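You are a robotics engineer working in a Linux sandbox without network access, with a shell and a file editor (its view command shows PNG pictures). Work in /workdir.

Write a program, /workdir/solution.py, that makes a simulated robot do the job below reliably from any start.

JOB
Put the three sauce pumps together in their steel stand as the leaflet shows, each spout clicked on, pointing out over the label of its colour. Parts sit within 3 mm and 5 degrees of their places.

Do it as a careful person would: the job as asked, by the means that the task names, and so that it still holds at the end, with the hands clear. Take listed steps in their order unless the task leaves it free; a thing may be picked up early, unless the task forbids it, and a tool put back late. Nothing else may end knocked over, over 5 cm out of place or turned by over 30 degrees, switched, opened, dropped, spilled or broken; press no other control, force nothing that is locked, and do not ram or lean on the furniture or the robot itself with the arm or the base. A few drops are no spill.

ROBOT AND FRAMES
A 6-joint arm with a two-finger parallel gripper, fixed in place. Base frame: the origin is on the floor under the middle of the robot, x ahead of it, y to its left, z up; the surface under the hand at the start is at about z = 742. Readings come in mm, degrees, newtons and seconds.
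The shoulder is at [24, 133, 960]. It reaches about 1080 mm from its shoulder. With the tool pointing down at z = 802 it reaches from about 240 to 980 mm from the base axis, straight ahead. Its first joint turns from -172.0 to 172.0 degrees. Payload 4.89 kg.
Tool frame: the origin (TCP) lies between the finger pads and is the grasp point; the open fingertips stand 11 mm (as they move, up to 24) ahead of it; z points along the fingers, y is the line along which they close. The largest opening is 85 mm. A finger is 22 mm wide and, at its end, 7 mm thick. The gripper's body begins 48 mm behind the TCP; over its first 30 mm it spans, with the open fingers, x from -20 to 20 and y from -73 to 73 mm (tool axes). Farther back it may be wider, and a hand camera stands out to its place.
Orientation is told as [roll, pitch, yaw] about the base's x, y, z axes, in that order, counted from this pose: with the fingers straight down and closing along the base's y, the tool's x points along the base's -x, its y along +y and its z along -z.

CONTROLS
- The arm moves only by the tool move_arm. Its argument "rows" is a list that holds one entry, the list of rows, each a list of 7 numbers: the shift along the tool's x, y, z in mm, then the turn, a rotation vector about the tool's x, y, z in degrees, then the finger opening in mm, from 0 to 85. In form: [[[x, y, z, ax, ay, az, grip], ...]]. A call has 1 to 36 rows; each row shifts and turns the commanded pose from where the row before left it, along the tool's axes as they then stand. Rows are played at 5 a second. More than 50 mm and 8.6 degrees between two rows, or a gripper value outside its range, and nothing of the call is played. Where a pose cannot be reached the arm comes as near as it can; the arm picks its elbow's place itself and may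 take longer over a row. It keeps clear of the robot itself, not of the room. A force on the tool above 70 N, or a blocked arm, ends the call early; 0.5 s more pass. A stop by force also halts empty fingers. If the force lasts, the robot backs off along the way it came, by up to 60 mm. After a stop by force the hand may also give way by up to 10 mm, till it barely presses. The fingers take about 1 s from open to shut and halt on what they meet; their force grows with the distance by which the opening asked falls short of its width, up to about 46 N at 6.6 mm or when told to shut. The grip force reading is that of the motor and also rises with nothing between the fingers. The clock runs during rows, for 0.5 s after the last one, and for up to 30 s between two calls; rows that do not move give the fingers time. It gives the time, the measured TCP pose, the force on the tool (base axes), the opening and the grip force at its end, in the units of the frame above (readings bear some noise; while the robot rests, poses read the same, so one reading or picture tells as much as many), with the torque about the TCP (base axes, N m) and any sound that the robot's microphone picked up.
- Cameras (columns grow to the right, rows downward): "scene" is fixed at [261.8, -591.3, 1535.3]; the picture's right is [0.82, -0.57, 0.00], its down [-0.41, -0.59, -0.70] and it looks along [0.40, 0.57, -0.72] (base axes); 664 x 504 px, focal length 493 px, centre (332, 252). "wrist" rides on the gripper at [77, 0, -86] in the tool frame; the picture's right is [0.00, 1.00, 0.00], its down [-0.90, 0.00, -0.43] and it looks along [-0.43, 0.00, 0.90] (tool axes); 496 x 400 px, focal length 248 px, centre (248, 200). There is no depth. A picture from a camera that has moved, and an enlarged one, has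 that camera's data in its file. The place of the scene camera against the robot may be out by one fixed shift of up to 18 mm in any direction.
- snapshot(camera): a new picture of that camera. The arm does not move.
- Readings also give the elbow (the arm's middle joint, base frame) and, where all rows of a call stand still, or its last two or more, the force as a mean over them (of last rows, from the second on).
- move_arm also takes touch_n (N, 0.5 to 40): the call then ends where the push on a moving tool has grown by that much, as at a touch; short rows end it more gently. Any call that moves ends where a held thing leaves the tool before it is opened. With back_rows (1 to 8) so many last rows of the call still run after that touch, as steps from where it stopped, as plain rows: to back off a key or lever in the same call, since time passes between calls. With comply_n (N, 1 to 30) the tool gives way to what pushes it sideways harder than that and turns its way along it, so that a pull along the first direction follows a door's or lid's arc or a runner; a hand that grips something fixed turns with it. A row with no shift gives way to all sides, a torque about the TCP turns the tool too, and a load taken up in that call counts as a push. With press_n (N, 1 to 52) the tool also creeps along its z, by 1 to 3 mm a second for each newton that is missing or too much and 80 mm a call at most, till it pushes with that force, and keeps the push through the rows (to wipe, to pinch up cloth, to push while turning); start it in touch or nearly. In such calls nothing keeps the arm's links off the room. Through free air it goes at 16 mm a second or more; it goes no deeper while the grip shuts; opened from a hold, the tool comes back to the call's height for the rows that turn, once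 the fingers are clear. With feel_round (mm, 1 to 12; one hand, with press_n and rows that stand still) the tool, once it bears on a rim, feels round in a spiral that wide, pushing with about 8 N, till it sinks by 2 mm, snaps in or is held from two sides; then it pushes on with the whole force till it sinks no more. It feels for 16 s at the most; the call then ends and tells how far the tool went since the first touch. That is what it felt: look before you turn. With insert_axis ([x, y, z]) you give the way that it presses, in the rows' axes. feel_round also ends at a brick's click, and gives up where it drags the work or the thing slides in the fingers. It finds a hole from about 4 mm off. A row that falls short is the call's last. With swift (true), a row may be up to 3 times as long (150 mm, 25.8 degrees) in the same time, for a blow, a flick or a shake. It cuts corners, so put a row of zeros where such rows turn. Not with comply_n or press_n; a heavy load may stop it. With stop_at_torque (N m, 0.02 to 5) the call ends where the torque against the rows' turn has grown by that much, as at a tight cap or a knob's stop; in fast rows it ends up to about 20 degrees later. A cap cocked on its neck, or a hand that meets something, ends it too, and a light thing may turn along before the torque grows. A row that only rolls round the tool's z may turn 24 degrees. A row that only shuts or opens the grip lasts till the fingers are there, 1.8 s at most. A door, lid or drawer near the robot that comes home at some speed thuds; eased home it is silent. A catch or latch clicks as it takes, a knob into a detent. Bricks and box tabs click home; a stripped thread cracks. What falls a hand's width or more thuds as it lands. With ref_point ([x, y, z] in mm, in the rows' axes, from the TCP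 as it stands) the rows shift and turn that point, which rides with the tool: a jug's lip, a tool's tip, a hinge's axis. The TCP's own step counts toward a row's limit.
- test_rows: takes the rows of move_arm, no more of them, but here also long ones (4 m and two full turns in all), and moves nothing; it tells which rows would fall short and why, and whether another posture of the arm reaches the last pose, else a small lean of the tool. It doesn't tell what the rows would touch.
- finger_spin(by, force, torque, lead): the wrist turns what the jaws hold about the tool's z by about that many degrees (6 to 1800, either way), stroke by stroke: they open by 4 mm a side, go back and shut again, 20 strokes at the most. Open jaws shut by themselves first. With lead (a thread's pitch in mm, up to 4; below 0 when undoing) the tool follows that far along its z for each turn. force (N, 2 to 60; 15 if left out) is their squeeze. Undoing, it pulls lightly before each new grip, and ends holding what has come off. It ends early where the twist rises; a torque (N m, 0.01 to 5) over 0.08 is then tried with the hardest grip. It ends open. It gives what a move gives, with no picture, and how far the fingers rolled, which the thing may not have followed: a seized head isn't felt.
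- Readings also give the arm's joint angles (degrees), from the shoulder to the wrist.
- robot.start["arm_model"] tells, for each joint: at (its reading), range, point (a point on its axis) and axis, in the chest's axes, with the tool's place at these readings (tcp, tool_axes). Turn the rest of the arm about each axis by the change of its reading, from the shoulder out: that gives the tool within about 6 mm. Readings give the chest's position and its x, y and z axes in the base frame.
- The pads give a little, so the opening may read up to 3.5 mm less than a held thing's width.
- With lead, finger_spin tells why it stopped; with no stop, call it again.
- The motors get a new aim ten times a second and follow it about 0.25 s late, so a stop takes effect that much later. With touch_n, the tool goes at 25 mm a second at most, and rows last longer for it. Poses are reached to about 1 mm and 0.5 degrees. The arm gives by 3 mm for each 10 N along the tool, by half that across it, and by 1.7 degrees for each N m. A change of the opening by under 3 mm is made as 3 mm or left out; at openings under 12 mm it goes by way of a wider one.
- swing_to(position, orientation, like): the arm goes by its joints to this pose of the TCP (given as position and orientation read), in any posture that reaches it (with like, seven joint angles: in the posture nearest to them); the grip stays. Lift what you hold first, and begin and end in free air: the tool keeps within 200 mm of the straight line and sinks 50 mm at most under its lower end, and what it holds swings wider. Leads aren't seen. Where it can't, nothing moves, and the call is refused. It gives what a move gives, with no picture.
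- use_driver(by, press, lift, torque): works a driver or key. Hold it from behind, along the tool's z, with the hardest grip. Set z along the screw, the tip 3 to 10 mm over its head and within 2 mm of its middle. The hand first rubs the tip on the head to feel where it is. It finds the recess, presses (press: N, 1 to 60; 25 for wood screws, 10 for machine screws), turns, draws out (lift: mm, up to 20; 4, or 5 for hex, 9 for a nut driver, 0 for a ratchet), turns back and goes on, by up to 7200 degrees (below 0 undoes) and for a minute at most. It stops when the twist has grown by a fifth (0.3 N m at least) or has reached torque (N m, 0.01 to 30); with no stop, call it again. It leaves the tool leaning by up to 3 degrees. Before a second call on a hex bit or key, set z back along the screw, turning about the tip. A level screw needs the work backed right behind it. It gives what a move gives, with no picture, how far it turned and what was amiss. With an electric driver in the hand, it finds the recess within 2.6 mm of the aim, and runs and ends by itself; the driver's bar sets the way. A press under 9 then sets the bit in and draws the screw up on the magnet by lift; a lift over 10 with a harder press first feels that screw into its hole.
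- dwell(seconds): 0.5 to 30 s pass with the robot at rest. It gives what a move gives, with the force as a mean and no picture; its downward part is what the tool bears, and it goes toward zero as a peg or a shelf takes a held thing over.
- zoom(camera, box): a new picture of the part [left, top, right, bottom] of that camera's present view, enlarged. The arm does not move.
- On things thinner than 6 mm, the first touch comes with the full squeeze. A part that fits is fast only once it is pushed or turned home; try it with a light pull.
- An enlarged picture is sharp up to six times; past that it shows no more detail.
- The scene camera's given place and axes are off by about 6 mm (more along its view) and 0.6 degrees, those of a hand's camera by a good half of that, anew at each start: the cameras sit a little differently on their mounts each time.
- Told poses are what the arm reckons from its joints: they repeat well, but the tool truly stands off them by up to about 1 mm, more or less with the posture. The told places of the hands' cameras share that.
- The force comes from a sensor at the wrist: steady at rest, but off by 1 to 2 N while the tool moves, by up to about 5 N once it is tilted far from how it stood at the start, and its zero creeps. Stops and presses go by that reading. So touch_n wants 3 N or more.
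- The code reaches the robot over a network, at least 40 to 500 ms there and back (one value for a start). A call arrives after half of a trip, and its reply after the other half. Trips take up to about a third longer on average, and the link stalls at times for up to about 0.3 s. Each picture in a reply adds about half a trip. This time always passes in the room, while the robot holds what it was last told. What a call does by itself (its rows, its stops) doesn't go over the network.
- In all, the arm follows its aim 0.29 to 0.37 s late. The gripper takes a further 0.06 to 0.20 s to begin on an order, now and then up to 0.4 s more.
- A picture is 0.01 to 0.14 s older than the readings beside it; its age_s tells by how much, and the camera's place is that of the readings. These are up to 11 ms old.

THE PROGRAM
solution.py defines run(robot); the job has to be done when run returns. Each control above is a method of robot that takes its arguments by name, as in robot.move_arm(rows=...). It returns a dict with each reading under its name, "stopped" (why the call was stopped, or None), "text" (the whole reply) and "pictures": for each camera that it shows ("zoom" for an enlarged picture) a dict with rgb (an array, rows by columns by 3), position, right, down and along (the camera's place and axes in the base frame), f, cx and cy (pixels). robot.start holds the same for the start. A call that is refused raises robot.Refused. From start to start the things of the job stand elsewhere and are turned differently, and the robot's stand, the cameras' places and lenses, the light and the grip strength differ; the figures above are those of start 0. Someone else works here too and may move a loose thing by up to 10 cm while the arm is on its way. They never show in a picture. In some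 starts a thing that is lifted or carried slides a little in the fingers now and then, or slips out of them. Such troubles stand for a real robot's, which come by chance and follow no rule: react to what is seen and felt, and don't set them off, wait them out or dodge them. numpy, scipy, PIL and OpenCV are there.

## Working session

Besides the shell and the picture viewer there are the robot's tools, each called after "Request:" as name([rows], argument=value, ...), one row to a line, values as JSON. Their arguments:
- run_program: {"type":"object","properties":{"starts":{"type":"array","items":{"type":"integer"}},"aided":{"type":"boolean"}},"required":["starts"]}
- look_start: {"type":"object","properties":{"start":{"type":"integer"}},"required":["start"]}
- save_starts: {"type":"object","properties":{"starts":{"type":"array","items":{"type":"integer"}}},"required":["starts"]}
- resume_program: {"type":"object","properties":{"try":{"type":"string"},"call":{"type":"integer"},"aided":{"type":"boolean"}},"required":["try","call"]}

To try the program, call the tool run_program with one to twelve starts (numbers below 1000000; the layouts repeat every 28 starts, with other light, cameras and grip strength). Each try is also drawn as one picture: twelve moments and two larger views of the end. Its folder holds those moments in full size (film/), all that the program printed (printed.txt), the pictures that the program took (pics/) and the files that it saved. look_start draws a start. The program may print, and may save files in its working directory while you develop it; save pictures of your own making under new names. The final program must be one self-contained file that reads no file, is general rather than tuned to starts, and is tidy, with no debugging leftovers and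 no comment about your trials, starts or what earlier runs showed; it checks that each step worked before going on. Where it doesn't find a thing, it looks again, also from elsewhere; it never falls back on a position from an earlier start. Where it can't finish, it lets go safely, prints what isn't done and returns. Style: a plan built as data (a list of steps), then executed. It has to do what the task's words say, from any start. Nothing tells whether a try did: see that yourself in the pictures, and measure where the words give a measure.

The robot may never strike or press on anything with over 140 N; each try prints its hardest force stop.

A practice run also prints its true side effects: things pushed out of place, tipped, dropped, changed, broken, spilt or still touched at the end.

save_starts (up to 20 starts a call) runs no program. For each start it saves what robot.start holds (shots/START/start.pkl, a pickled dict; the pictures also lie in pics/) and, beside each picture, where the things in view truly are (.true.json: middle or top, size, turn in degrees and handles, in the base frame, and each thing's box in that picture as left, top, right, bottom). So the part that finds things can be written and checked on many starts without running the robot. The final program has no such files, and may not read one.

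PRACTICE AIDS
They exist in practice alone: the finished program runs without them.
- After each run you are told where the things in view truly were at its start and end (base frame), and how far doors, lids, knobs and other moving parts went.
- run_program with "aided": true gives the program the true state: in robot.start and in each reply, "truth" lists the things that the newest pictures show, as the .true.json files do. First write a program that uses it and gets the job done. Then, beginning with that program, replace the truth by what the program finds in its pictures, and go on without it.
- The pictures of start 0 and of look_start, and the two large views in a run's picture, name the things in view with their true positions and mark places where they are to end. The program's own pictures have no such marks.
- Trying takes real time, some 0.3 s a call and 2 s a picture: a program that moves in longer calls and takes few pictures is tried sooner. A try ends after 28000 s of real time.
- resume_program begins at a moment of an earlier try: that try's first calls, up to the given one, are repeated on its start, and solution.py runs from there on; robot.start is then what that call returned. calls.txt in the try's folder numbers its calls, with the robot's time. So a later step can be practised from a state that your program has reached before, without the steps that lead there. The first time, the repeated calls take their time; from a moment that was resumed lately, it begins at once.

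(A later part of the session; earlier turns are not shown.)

View /workdir/tmp/m0.png

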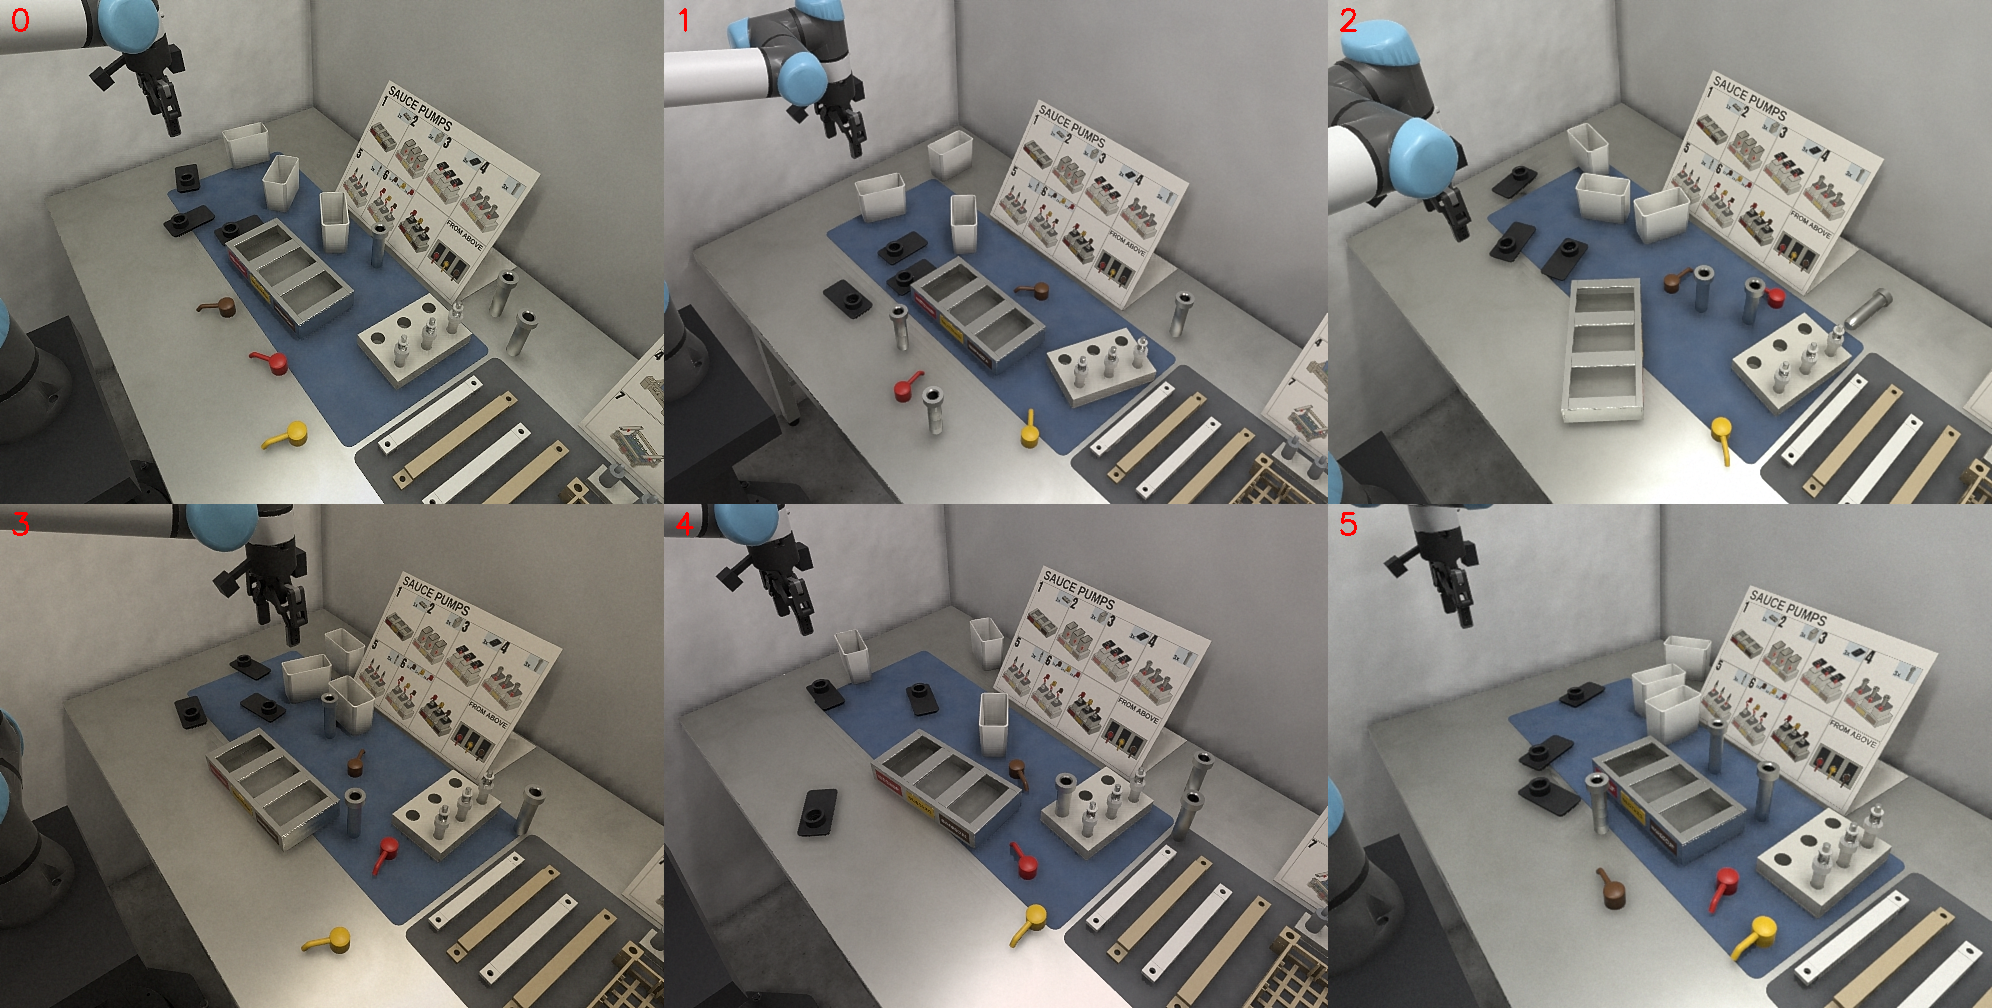

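View /workdir/tmp/m6.png

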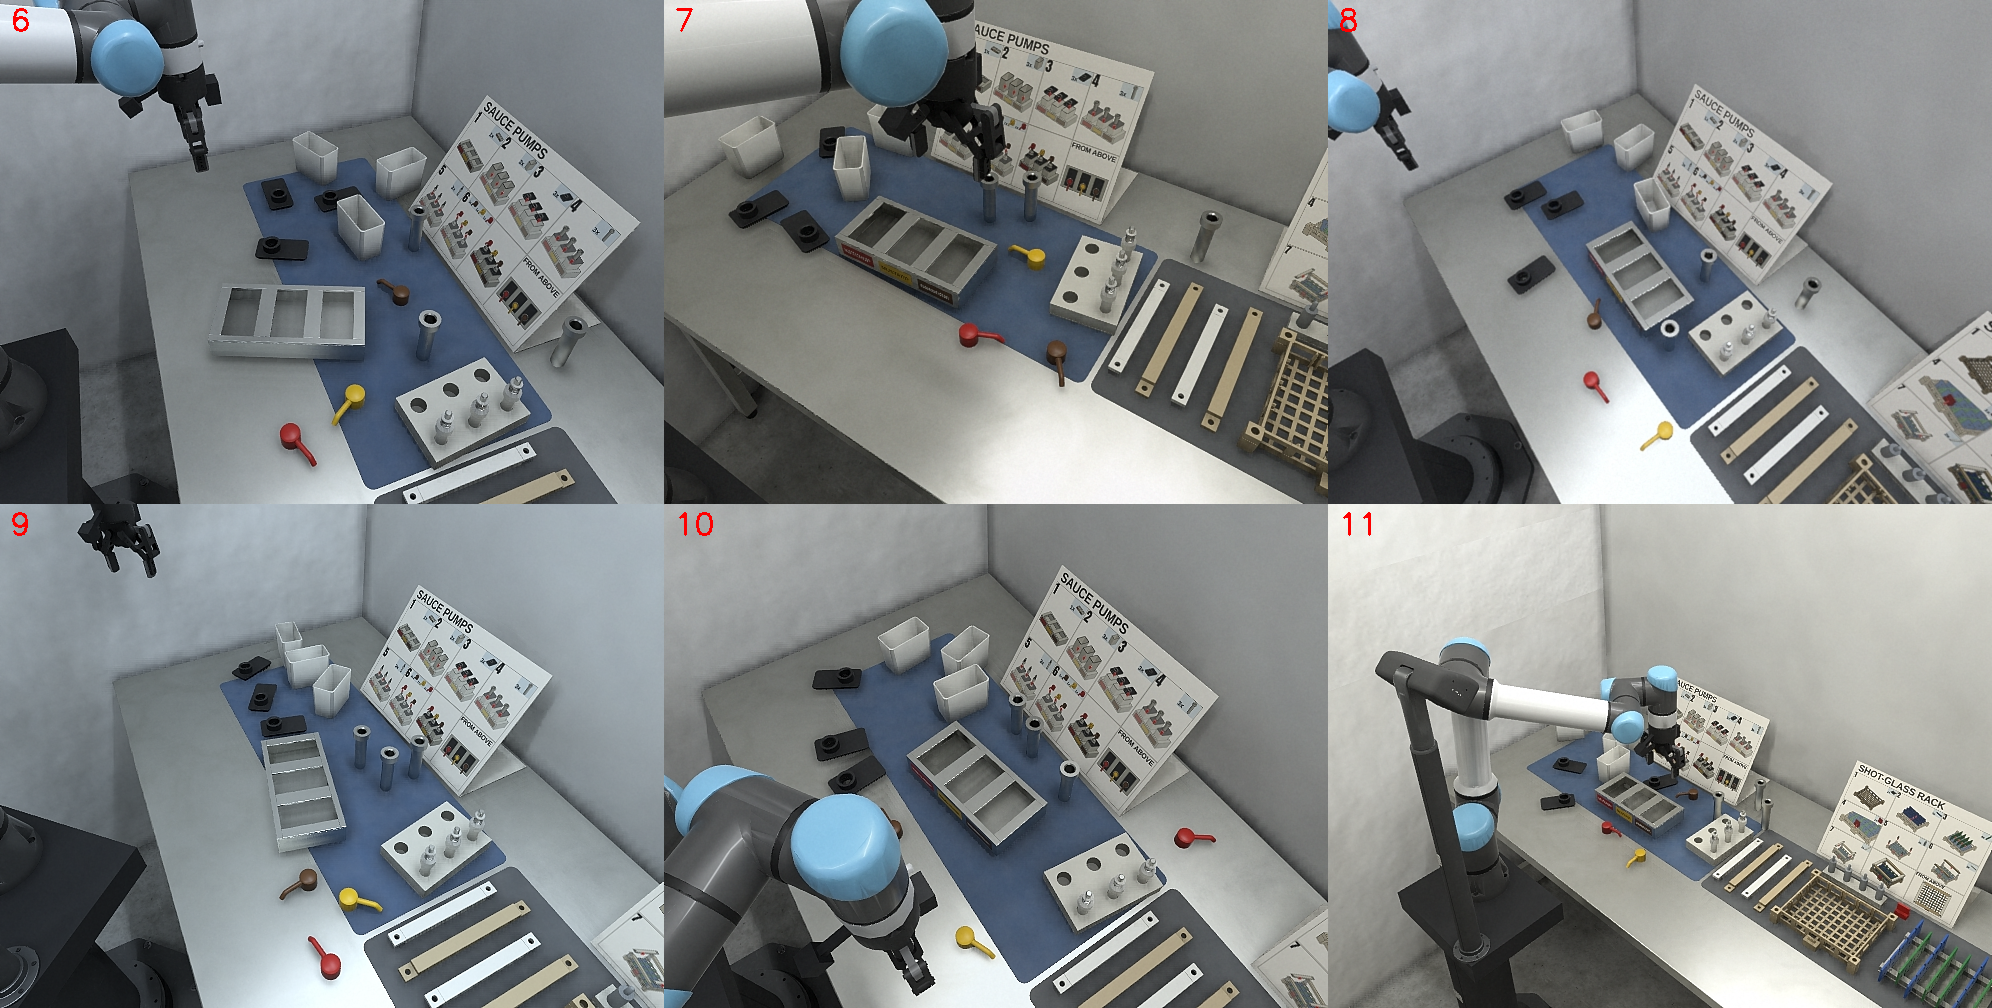

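View /workdir/tmp/m12.png

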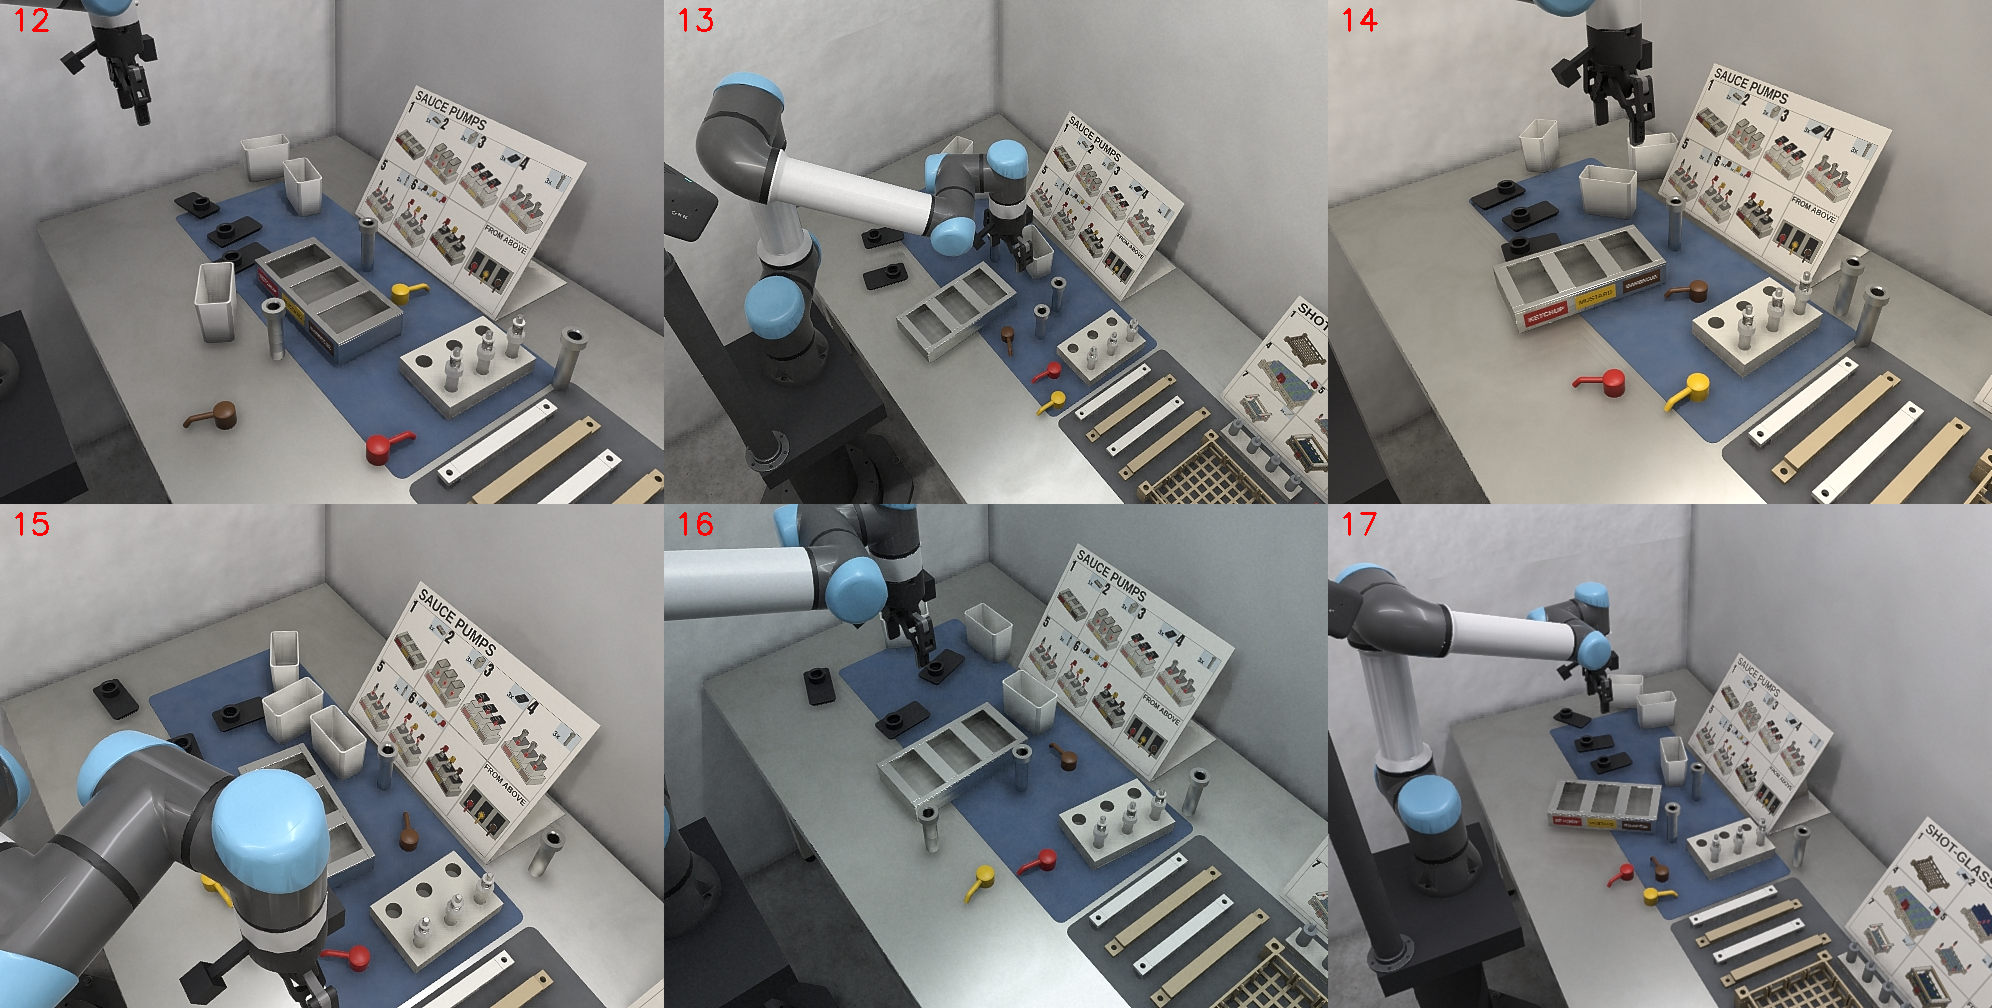

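View /workdir/tmp/m18.png

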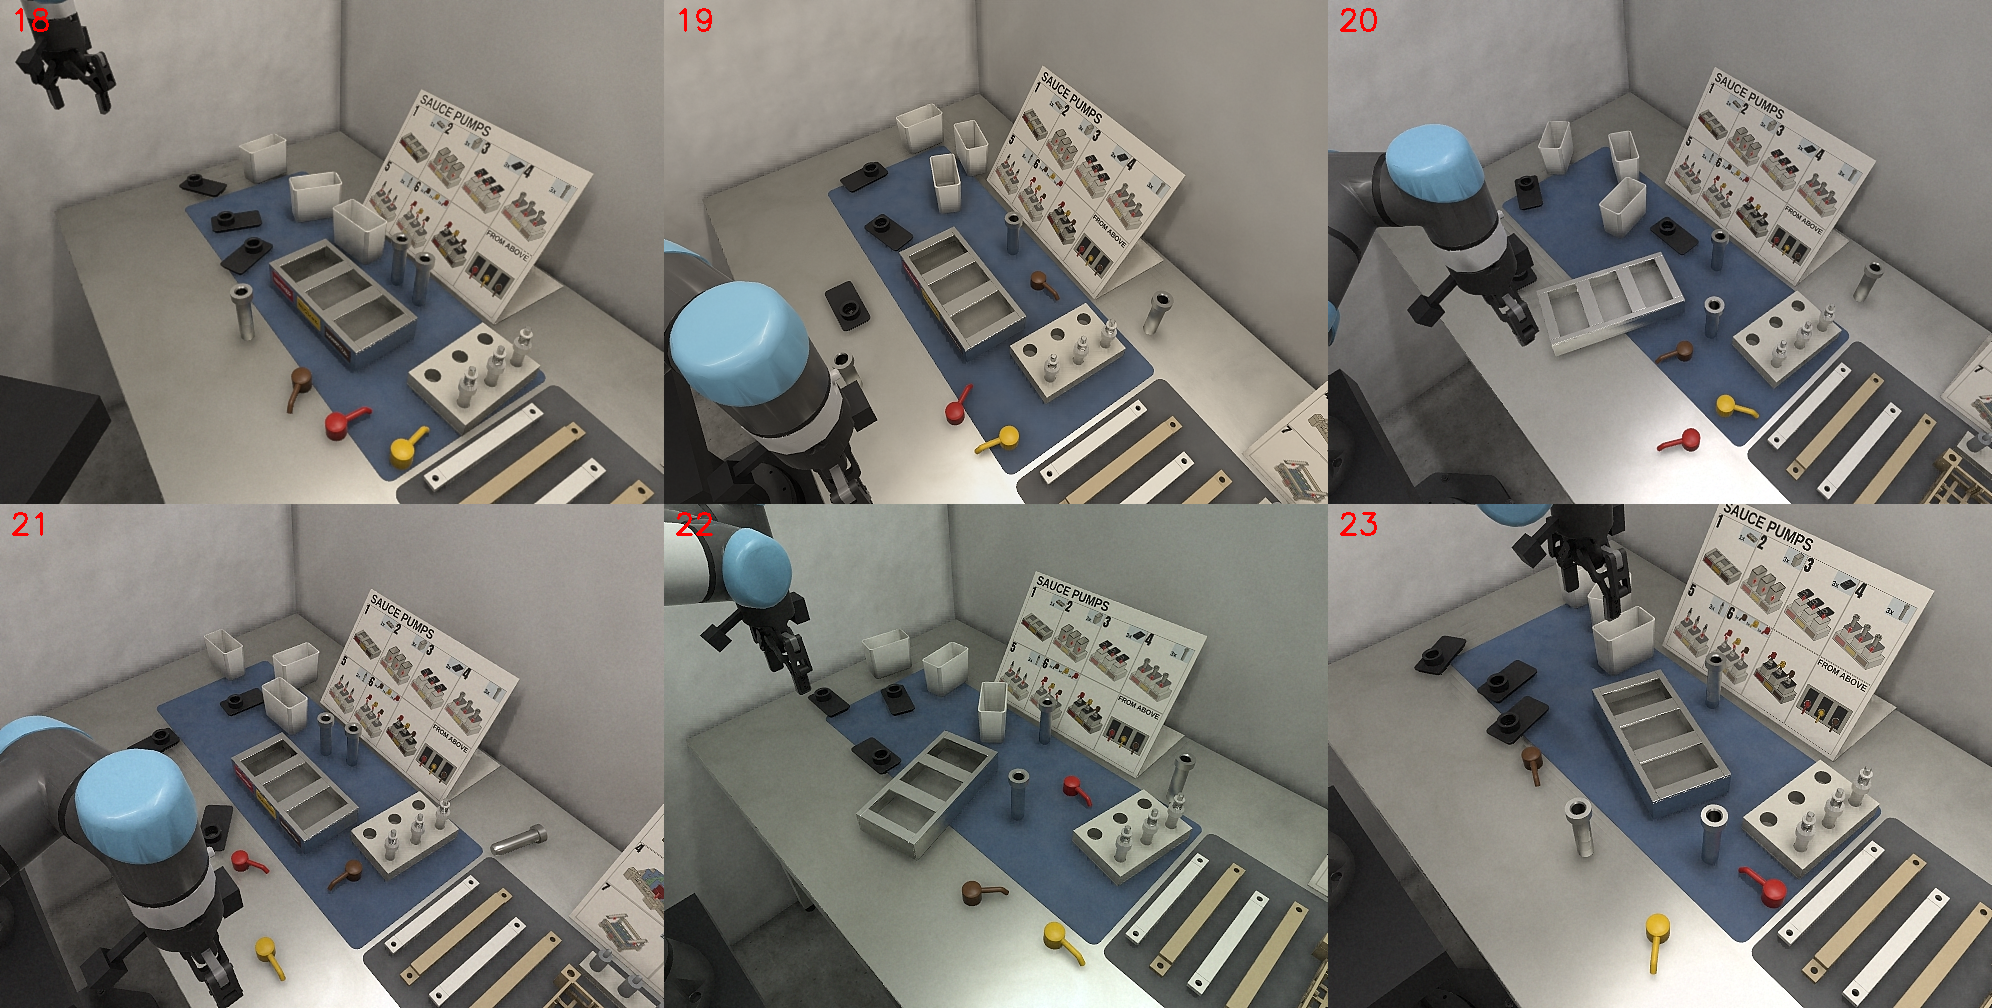

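View /workdir/tmp/m24.png

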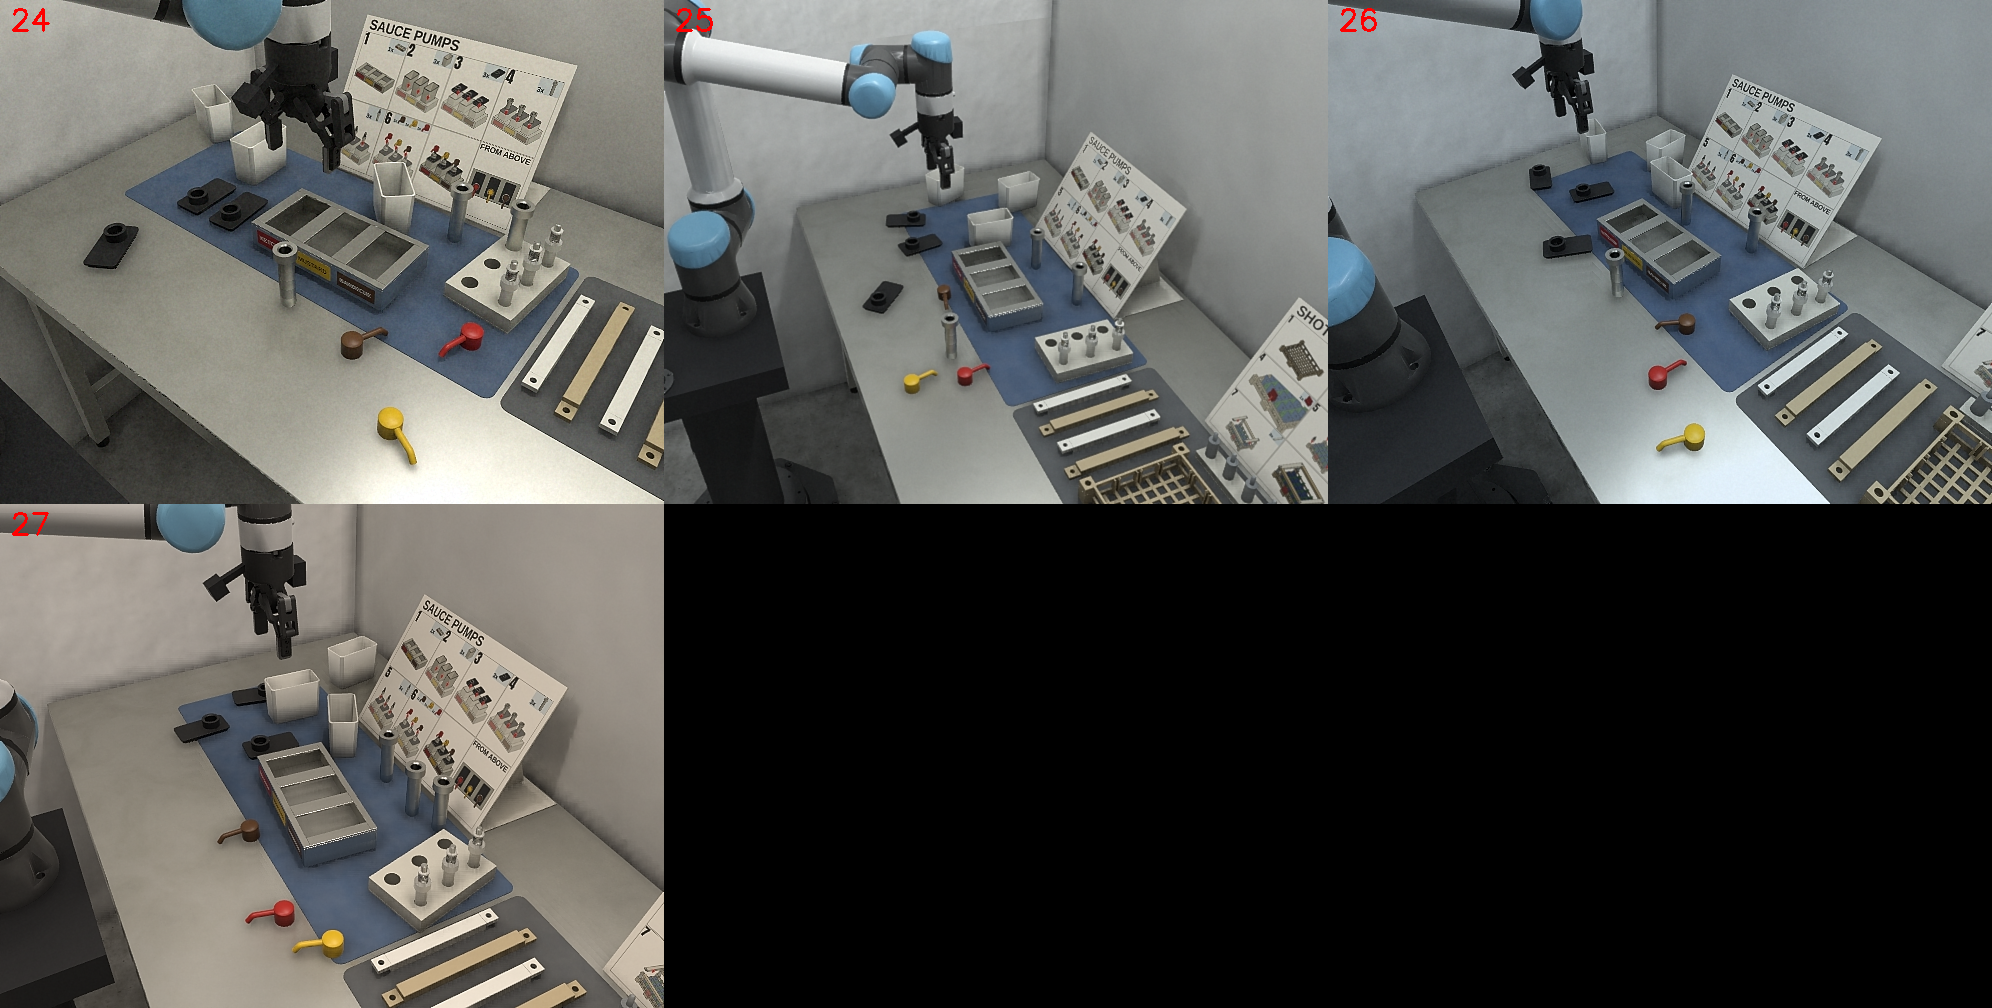

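```bash
cd /workdir; python3 -c "
import json
for s in range(28):
    T={}
    for c in ['scene','wrist']:
        for t in json.load(open(f'shots/{s}/pics/000_{c}.true.json'))['things']:
            T[(t['name'],tuple(t['centre']))]=t
    print('--',s,len(T))
    for n in ['sauce pump stand','sauce pot','pump lid','pump barrel','pump plunger','red spout','yellow spout','brown spout']:
        print('  ',n[-7:],' | '.join('%d %d %d y%d'%(*t['centre'],t['yaw'])+(' T%d'%t['tilt'] if t['tilt'] else '') for k,t in T.items() if k[0]==n),end=';' if 'spout' in n else '\n')
    print()
    o=[t for k,t in T.items() if k[0] not in ['sauce pump stand','sauce pot','pump lid','pump barrel','pump plunger','red spout','yellow spout','brown spout']]
    if o: print(o)
"
```

```text
-- 0 16
   p stand 559 18 766 y-86
   uce pot 713 74 786 y150 | 689 261 786 y132 | 694 452 786 y-100 T2
   ump lid 545 210 755 y-92 | 461 306 755 y-85 | 521 464 755 y-18 T1
    barrel 856 -281 794 y102 | 741 -48 796 y132 | 816 -362 794 y-49
   plunger 613 -276 798 y-90 | 675 -276 798 y-90 | 737 -276 798 y-90
   d spout 428 -130 754 y-146 T3;   w spout 381 -271 754 y-104;   n spout 402 32 754 y-121;
-- 1 16
   p stand 598 -248 766 y-90
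   uce pot 654 167 786 y70 | 742 -37 786 y-39 | 889 194 785 y91
   ump lid 572 -64 755 y-89 | 611 27 755 y-88 | 428 -23 753 y3
    barrel 375 -397 794 y-138 | 883 -544 794 y113 | 443 -202 794 y131
   plunger 625 -513 798 y-110 | 683 -535 798 y-110 | 741 -556 798 y-110
   d spout 396 -293 754 y102;   w spout 502 -510 754 y134;   n spout 735 -269 755 y-136;
-- 2 16
   p stand 525 31 766 y49
   uce pot 816 189 786 y71 | 761 317 786 y34 | 845 476 786 y171
   ump lid 607 264 755 y113 | 557 382 755 y-63 | 672 551 753 y105
    barrel 724 -20 796 y-6 | 769 -102 796 y38 | 944 -248 756 y89 T87
   plunger 680 -240 798 y-98 | 742 -249 798 y-98 | 803 -258 798 y-98
   d spout 840 -87 755 y-173;   w spout 549 -236 755 y-37;   n spout 742 59 755 y89;
-- 3 16
   p stand 499 -23 766 y-87 T1
   uce pot 764 57 786 y175 | 744 203 786 y-106 | 885 237 785 y176
   ump lid 625 219 755 y12 | 478 308 754 y-13 T1 | 685 385 755 y-168
    barrel 817 -383 796 y-53 | 566 -203 796 y-94 | 695 44 796 y-94
   plunger 670 -314 798 y-86 | 732 -309 798 y-86 | 793 -305 798 y-86
   d spout 570 -281 755 y-67;   w spout 397 -345 754 y-115;   n spout 688 -66 755 y122;
-- 4 16
   p stand 608 -99 766 y-82
   uce pot 779 -50 786 y137 | 695 377 786 y-16 T1 | 978 202 785 y157
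   ump lid 745 167 755 y157 | 399 20 753 y-37 | 585 337 755 y174
    barrel 721 -298 800 y-93 | 951 -422 794 y112 | 851 -463 796 y-11
   plunger 718 -360 798 y-93 | 780 -363 798 y-93 | 842 -365 798 y-93
   d spout 607 -312 755 y165;   w spout 524 -408 754 y-84 T4;   n spout 739 -173 755 y-23;
-- 5 16
   p stand 565 0 766 y-90
   uce pot 714 171 786 y94 | 753 275 786 y85 | 911 372 785 y-144
   ump lid 408 134 753 y-161 | 465 260 755 y-68 | 640 428 755 y-72
    barrel 441 9 794 y119 | 700 21 796 y-48 | 678 -128 796 y69
   plunger 616 -295 798 y-87 | 678 -291 798 y-87 | 740 -288 798 y-87
   d spout 508 -215 755 y-65;   w spout 487 -300 755 y-86;   n spout 384 -106 754 y173;
-- 6 16
   p stand 539 32 766 y157
   uce pot 744 199 786 y-173 | 906 342 786 y-78 T1 | 741 473 786 y-157
   ump lid 582 234 755 y-114 | 756 351 755 y-87 | 624 422 755 y-3
    barrel 847 143 796 y10 | 954 -202 794 y-8 | 738 -109 796 y170
   plunger 684 -267 798 y-85 | 745 -261 798 y-85 | 807 -255 798 y-85
   d spout 482 -194 754 y21;   w spout 574 -159 755 y-58;   n spout 750 45 755 y-154;
-- 7 16
   p stand 630 42 766 y-87
   uce pot 884 295 786 y-174 | 728 282 786 y128 | 667 518 785 y-93
   ump lid 564 271 755 y-19 | 808 430 755 y-47 | 560 396 755 y-105
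    barrel 910 -401 794 y-164 | 791 -15 796 y-142 | 837 -81 796 y99
   plunger 688 -313 798 y-81 | 750 -304 798 y-81 | 811 -294 798 y-81
   d spout 541 -162 754 y24;   w spout 737 -130 755 y180;   n spout 561 -294 755 y-53;
-- 8 16
   p stand 730 -51 766 y-93
   uce pot 874 90 786 y-12 | 958 292 786 y98 T1 | 875 439 785 y-98
   ump lid 528 116 753 y-84 | 696 263 755 y-94 | 631 355 755 y-90
    barrel 689 -230 796 y62 | 864 -143 796 y170 | 999 -332 794 y0
   plunger 763 -326 798 y-90 | 825 -326 798 y-90 | 887 -326 798 y-90
   d spout 512 -216 754 y4;   w spout 554 -366 754 y-91;   n spout 601 -66 754 y138;
-- 9 16
   p stand 411 -434 766 y31
   uce pot 718 -403 786 y-98 | 799 -307 786 y38 | 886 -219 786 y-56 T1
   ump lid 597 -316 755 y-150 | 687 -221 755 y-77 | 800 -135 755 y-110 T1
    barrel 486 -601 796 y89 | 531 -530 796 y-140 | 539 -651 796 y-53
   plunger 291 -717 798 y-125 | 342 -753 798 y-125 | 393 -789 798 y-125
   d spout 104 -588 754 y145;   w spout 208 -623 755 y2;   n spout 204 -508 754 y-126;
-- 10 16
   p stand 688 -32 766 y-81
   uce pot 781 168 786 y-92 | 849 262 786 y-73 | 748 368 786 y98
   ump lid 500 126 753 y-84 | 508 220 754 y-104 T1 | 577 400 755 y58 T2
    barrel 843 47 796 y161 | 829 -144 796 y-38 | 836 -22 796 y60
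   plunger 709 -349 798 y-97 | 770 -356 798 y-97 | 832 -363 798 y-97
   d spout 980 -356 754 y54;   w spout 527 -294 754 y24;   n spout 508 -3 754 y-180;
-- 11 16
   p stand 615 -50 766 y-90
   uce pot 686 139 786 y-87 | 788 234 786 y-70 | 739 432 786 y58 T1
   ump lid 458 164 754 y56 T1 | 763 -6 755 y-112 | 613 286 755 y-154
    barrel 748 -264 796 y68 | 825 -392 796 y30 | 887 -319 794 y17
   plunger 614 -361 798 y-93 | 676 -364 798 y-93 | 738 -367 798 y-93
   d spout 482 -68 754 y6;   w spout 443 -208 754 y-86;   n spout 768 -118 755 y-127;
-- 12 16
   p stand 618 -91 766 y-89
   uce pot 445 -24 785 y-29 | 769 228 786 y-13 | 772 402 785 y76
   ump lid 554 111 755 y-82 | 587 208 755 y-81 | 564 355 755 y10 T1
    barrel 487 -150 794 y9 | 809 -451 796 y-44 | 744 -48 796 y-178
   plunger 651 -377 798 y-92 | 713 -379 798 y-92 | 775 -380 798 y-92
   d spout 527 -395 755 y81;   w spout 760 -160 755 y76;   n spout 339 -213 754 y-109;
-- 13 16
   p stand 441 -86 766 y-176
   uce pot 693 -63 786 y172 | 744 229 786 y-119 | 729 349 786 y114
   ump lid 570 127 755 y110 | 358 127 753 y75 | 421 251 754 y-107 T1
    barrel 650 -213 796 y-149 | 568 -253 796 y-74 | 621 7 796 y174
   plunger 598 -401 798 y-89 | 660 -399 798 y-89 | 722 -398 798 y-89
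   d spout 509 -348 755 y-97;   w spout 468 -415 755 y-91;   n spout 492 -227 755 y-30;
-- 14 16
   p stand 547 -9 766 y-11
   uce pot 726 162 786 y-142 | 899 233 785 y67 | 724 448 786 y-49 T1
   ump lid 528 140 755 y-106 | 580 241 755 y-87 | 564 359 755 y96
    barrel 817 -403 796 y-93 | 748 -26 796 y90 | 851 -338 794 y-130
   plunger 645 -309 798 y-91 | 707 -310 798 y-91 | 769 -311 798 y-91
   d spout 444 -218 754 y-129;   w spout 527 -313 755 y-91;   n spout 670 -148 755 y-121;
-- 15 16
   p stand 623 -97 766 y-95
   uce pot 727 112 786 y-85 | 755 -2 786 y1 | 782 240 786 y150
   ump lid 509 151 755 y172 | 650 196 755 y-95 | 449 374 753 y-175
    barrel 454 -250 794 y-167 | 906 -386 794 y-2 | 792 -104 796 y137
   plunger 654 -387 798 y-88 | 716 -384 798 y-88 | 778 -382 798 y-88
   d spout 550 -339 755 y-131;   w spout 440 -137 754 y7;   n spout 768 -209 755 y149;
-- 16 16
   p stand 610 1 766 y-178
   uce pot 810 18 786 y6 | 877 252 786 y3 | 741 394 786 y64
   ump lid 592 169 755 y-85 | 751 261 755 y-70 | 499 370 753 y161
    barrel 683 -121 796 y-164 | 470 -134 794 y-118 | 901 -353 794 y-83
   plunger 700 -321 798 y-98 | 762 -329 798 y-98 | 823 -337 798 y-98
   d spout 593 -280 755 y-100;   w spout 486 -253 754 y-71;   n spout 795 -109 755 y180;
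-- 17 16
   p stand 472 87 766 y-32
   uce pot 694 151 786 y-17 | 761 394 786 y79 | 719 530 786 y60 T1
   ump lid 560 264 755 y-89 | 551 369 755 y-100 | 538 516 755 y-146 T1
    barrel 704 35 796 y26 | 809 -270 794 y69 | 578 -75 796 y86
   plunger 624 -201 798 y-90 | 686 -201 798 y-90 | 748 -201 798 y-90
   d spout 412 -139 754 y-71;   w spout 471 -230 756 y73;   n spout 503 -149 755 y180;
-- 18 16
   p stand 465 -501 766 y-132
   uce pot 644 -505 786 y141 | 753 -387 786 y-153 | 900 -217 786 y53 T2
   ump lid 566 -287 755 y71 | 675 -222 755 y-152 | 801 -87 754 y169 T1
    barrel 559 -598 796 y41 | 511 -644 796 y-49 | 363 -360 794 y91
   plunger 284 -727 798 y-130 | 332 -767 798 y-130 | 379 -807 798 y-130
   d spout 231 -567 756 y41 T3;   w spout 213 -659 755 y57;   n spout 262 -478 754 y-94 T3;
-- 19 16
   p stand 671 -98 766 y-91
   uce pot 843 384 785 y-89 | 793 164 786 y-22 | 909 242 786 y-14 T1
   ump lid 469 7 753 y-1 | 624 138 755 y-164 | 654 340 755 y96
    barrel 934 -368 794 y-8 | 415 -160 794 y117 | 827 -61 796 y-91
   plunger 705 -349 798 y-92 | 767 -351 798 y-92 | 828 -353 798 y-92
   d spout 555 -294 754 y120;   w spout 567 -386 755 y-103;   n spout 823 -183 755 y7;
-- 20 16
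   p stand 622 -70 766 y159
   uce pot 796 97 786 y-75 | 904 228 786 y-28 | 805 379 786 y-48 T1
   ump lid 847 -16 755 y-179 | 528 151 753 y-8 | 677 331 755 y155
    barrel 729 -249 796 y167 | 856 -142 796 y-153 | 1019 -397 794 y-47
   plunger 762 -383 798 y-95 | 824 -389 798 y-95 | 885 -394 798 y-95
   d spout 534 -363 754 y-118;   w spout 651 -392 755 y31;   n spout 640 -238 755 y-111;
-- 21 16
   p stand 665 -50 766 y-90
   uce pot 788 156 786 y-177 | 896 265 786 y-92 T1 | 779 425 786 y1 T1
   ump lid 492 -24 753 y-40 | 495 270 753 y94 | 739 274 755 y-94
    barrel 940 -417 756 y-101 T87 | 798 10 796 y-11 | 825 -50 796 y113
   plunger 713 -298 798 y-93 | 775 -301 798 y-93 | 837 -305 798 y-93
   d spout 503 -144 754 y30;   w spout 436 -320 754 y-3;   n spout 625 -272 755 y-89;
-- 22 16
   p stand 576 69 766 y-166
   uce pot 810 141 786 y-48 | 848 345 786 y-82 | 790 509 785 y-100
   ump lid 565 246 755 y1 | 716 376 755 y160 | 593 485 754 y179 T1
    barrel 659 -78 796 y-70 | 907 -259 794 y-115 | 857 29 796 y99
   plunger 698 -279 798 y-100 | 759 -290 798 y-100 | 820 -300 798 y-100
   d spout 780 -127 755 y-11;   w spout 521 -310 754 y-2;   n spout 499 -160 754 y49;
-- 23 16
   p stand 607 -105 766 y72
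   uce pot 718 112 786 y-94 | 778 229 786 y-59 | 796 338 786 y-93 T1
   ump lid 466 108 755 y-75 | 508 208 755 y-77 | 452 365 754 y-59 T2
    barrel 519 -317 796 y153 | 752 -92 796 y-141 | 393 -185 794 y-13
   plunger 616 -402 798 y-92 | 678 -404 798 y-92 | 739 -407 798 y-92
   d spout 538 -399 755 y-176;   w spout 371 -366 754 y-48;   n spout 422 -8 754 y-26;
-- 24 16
   p stand 665 -100 766 y-90
   uce pot 807 -112 786 y133 | 780 188 786 y-88 | 839 386 786 y156 T1
   ump lid 648 119 755 y-85 | 645 202 755 y-88 | 440 219 753 y121
    barrel 530 -108 794 y161 | 829 -231 796 y-65 | 838 -334 800 y-97
   plunger 707 -381 798 y-97 | 769 -388 798 y-97 | 831 -395 798 y-97
   d spout 610 -363 755 y-108;   w spout 429 -380 754 y-27;   n spout 533 -253 754 y67;
-- 25 16
   p stand 673 -89 766 y-92
   uce pot 713 381 786 y-65 T1 | 741 104 786 y-94 | 890 257 786 y-84 T1
   ump lid 418 -10 753 y-43 | 565 165 755 y-83 | 565 297 755 y71
    barrel 809 -34 796 y60 | 501 -258 794 y89 | 836 -201 796 y23
   plunger 700 -393 798 y-92 | 762 -396 798 y-92 | 824 -398 798 y-92
   d spout 525 -333 754 y99;   w spout 417 -311 754 y102;   n spout 549 -80 755 y-14 T6;
-- 26 16
   p stand 619 20 766 y-87
   uce pot 779 177 786 y178 | 859 307 786 y-77 T1 | 731 487 786 y167 T1
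   ump lid 467 153 754 y-114 T1 | 622 312 755 y-103 | 543 455 755 y158 T1
    barrel 483 -35 794 y111 | 797 -99 796 y-119 | 742 68 796 y-137
   plunger 651 -292 798 y-96 | 712 -298 798 y-96 | 774 -305 798 y-96
   d spout 449 -250 754 y88;   w spout 388 -360 754 y-110;   n spout 520 -177 755 y-121;
-- 27 16
   p stand 576 -15 766 y-96
   uce pot 721 150 786 y-25 | 677 298 786 y86 | 867 377 785 y100
   ump lid 582 202 755 y-94 | 631 400 755 y79 | 475 327 755 y93
    barrel 741 3 796 y178 | 733 -103 796 y177 | 752 -161 796 y-179
   plunger 614 -312 798 y-77 | 675 -298 798 y-77 | 735 -284 798 y-77
   d spout 403 -217 754 y-105;   w spout 443 -303 755 y-108;   n spout 425 -23 754 y-95 T4;
```

```bash
cd /workdir; cat > solution.py <<'EOF'
import numpy as np, pickle
from scipy.spatial.transform import Rotation as Rot
def run(robot):
    print(robot.start.keys())
    print(robot.start.get('truth'))
    r=robot.zoom(camera='scene',box=[335,75,545,300])
    print(r['text'], {k:v for k,v in r['pictures']['zoom'].items() if k!='rgb'})
    for b in ([360,85,460,185],[430,120,540,230],[340,150,440,250],[395,200,495,300],[220,215,360,340],[350,265,550,400],[160,110,320,250],[190,290,320,455]):
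        robot.zoom(camera='scene',box=b)
    r=robot.move_arm(rows=[[[-20,-40,0,0,0,0,85]]*5])
    print(r)
EOF
```

```text
(no output)
```

Request:
run_program(starts=[0], aided=true)

```text
start 0: the program ran to its end; ended at 3 s after 10 calls; force stops 0; side effects: none; picture: runs/003_start0/film.png
truly, at the start (base frame, mm): sauce pump stand middle [559.0, 18.0, 766.0], turned -86.0 degrees; sauce pot middle [713.0, 74.0, 786.0], turned 150.0 degrees; pump lid middle [545.0, 210.0, 755.0], turned -92.0 degrees; pump barrel middle [856.0, -281.0, 794.0], turned 102.0 degrees; pump plunger middle [613.0, -276.0, 798.0], turned -90.0 degrees; sauce pot middle [689.0, 261.0, 786.0], turned 132.0 degrees; pump lid middle [461.0, 306.0, 755.0], turned -85.0 degrees; pump barrel middle [741.0, -48.0, 796.0], turned 132.0 degrees; pump plunger middle [675.0, -276.0, 798.0], turned -90.0 degrees; sauce pot middle [694.0, 452.0, 786.0], turned -100.0 degrees; pump lid middle [521.0, 464.0, 755.0], turned -18.0 degrees; pump barrel middle [816.0, -362.0, 794.0], turned -49.0 degrees; pump plunger middle [737.0, -276.0, 798.0], turned -90.0 degrees; red spout middle [428.0, -130.0, 754.0], turned -146.0 degrees; yellow spout middle [381.0, -271.0, 754.0], turned -104.0 degrees; brown spout middle [402.0, 32.0, 754.0], turned -121.0 degrees
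truly, at the end (base frame, mm): sauce pump stand middle [559.0, 18.0, 766.0], turned -86.0 degrees; sauce pot middle [713.0, 74.0, 786.0], turned 150.0 degrees; pump lid middle [545.0, 210.0, 755.0], turned -92.0 degrees; pump barrel middle [856.0, -281.0, 794.0], turned 102.0 degrees; pump plunger middle [613.0, -276.0, 798.0], turned -90.0 degrees; sauce pot middle [689.0, 261.0, 786.0], turned 132.0 degrees; pump lid middle [461.0, 306.0, 755.0], turned -85.0 degrees; pump barrel middle [741.0, -48.0, 796.0], turned 132.0 degrees; pump plunger middle [675.0, -276.0, 798.0], turned -90.0 degrees; sauce pot middle [694.0, 452.0, 786.0], turned -100.0 degrees; pump lid middle [521.0, 464.0, 755.0], turned -18.0 degrees; pump barrel middle [816.0, -362.0, 794.0], turned -49.0 degrees; pump plunger middle [737.0, -276.0, 798.0], turned -90.0 degrees; red spout middle [428.0, -130.0, 754.0], turned -146.0 degrees; yellow spout middle [381.0, -271.0, 754.0], turned -104.0 degrees; brown spout middle [402.0, 32.0, 754.0], turned -121.0 degrees
elbow': [57.8, 7.9, 1384.7], "joints allow a turn about the tool's z of": [180.0, -160.0], 'chest position': [0.0, -0.1, 960.1], 'chest axes': [[1.0, -0.0001, 0.0], [0.0001, 1.0, 0.0], [0.0, 0.0, 1.0]], 'truth': [{'name': 'sauce pump stand', 'centre': [559.0, 18.0, 766.0], 'size': [270.0, 132.0, 50.0], 'yaw': -86.0, 'tilt': 0, 'foot_top_z': [741.0, 791.0]}, {'name': 'sauce pot', 'centre': [713.0, 74.0, 786.0], 'size': [58.0, 110.0, 90.0], 'yaw': 150.0, 'tilt': 0, 'foot_top_z': [741.0, 831.0]}, {'name': 'pump lid', 'centre': [545.0, 210.0, 755.0], 'size': [58.0, 110.0, 27.0], 'yaw': -92.0, 'tilt': 0, 'foot_top_z': [741.0, 768.0]}, {'name': 'pump barrel', 'centre': [856.0, -281.0, 794.0], 'size': [36.0, 36.0, 109.0], 'yaw': 102.0, 'tilt':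 0, 'foot_top_z': [740.0, 849.0]}, {'name': 'pump plunger', 'centre': [613.0, -276.0, 798.0], 'size': [26.0, 26.0, 106.0], 'yaw': -90.0, 'tilt': 0, 'foot_top_z': [745.0, 851.0]}, {'name': 'sauce pot', 'centre': [689.0, 261.0, 786.0], 'size': [58.0, 110.0, 90.0], 'yaw': 132.0, 'tilt': 0, 'foot_top_z': [741.0, 831.0]}, {'name': 'pump lid', 'centre': [461.0, 306.0, 755.0], 'size': [58.0, 110.0, 27.0], 'yaw': -85.0, 'tilt': 0, 'foot_top_z': [741.0, 768.0]}, {'name': 'pump barrel', 'centre': [741.0, -48.0, 796.0], 'size': [36.0, 36.0, 109.0], 'yaw': 132.0, 'tilt': 0, 'foot_top_z': [741.0, 850.0]}, {'name': 'pump plunger', 'centre': [675.0, -276.0, 798.0], 'size': [26.0, 26.0, 106.0], 'yaw': -90.0, 'tilt': 0, 'foot_top_z': [745.0, 851.0]}, {'name': 'sauce pot', 'centre': [694.0, 452.0, 786.0], 'size': [58.0, 110.0, 90.0], 'yaw': -100.0, 'tilt': 2, 'foot_top_z': [740.0, 833.0]}, {'name': 'pump lid', 'centre': [521.0, 464.0, 755.0], 'size': [58.0, 110.0, 27.0], 'yaw': -18.0, 'tilt': 1, 'foot_top_z': [740.0, 769.0]}, {'name': 'pump barrel', 'centre': [816.0, -362.0, 794.0], 'size': [36.0, 36.0, 109.0], 'yaw': -49.0, 'tilt': 0, 'foot_top_z': [740.0, 849.0]}, {'name': 'pump plunger', 'centre': [737.0, -276.0, 798.0], 'size': [26.0, 26.0, 106.0], 'yaw': -90.0, 'tilt': 0, 'foot_top_z': [745.0, 851.0]}, {'name': 'red spout', 'centre': [428.0, -130.0, 754.0], 'size': [32.0, 77.0, 28.0], 'yaw': -146.0, 'tilt': 3, 'foot_top_z': [738.0, 770.0]}, {'name': 'yellow spout', 'centre': [381.0, -271.0, 754.0], 'size': [32.0, 77.0, 28.0], 'yaw': -104.0, 'tilt': 0, 'foot_top_z': [740.0, 768.0]}, {'name': 'brown spout', 'centre': [402.0, 32.0, 754.0], 'size': [32.0, 77.0, 28.0], 'yaw': -121.0, 'tilt': 0, 'foot_top_z': [740.0, 768.0]}], 'pictures': {}}
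```

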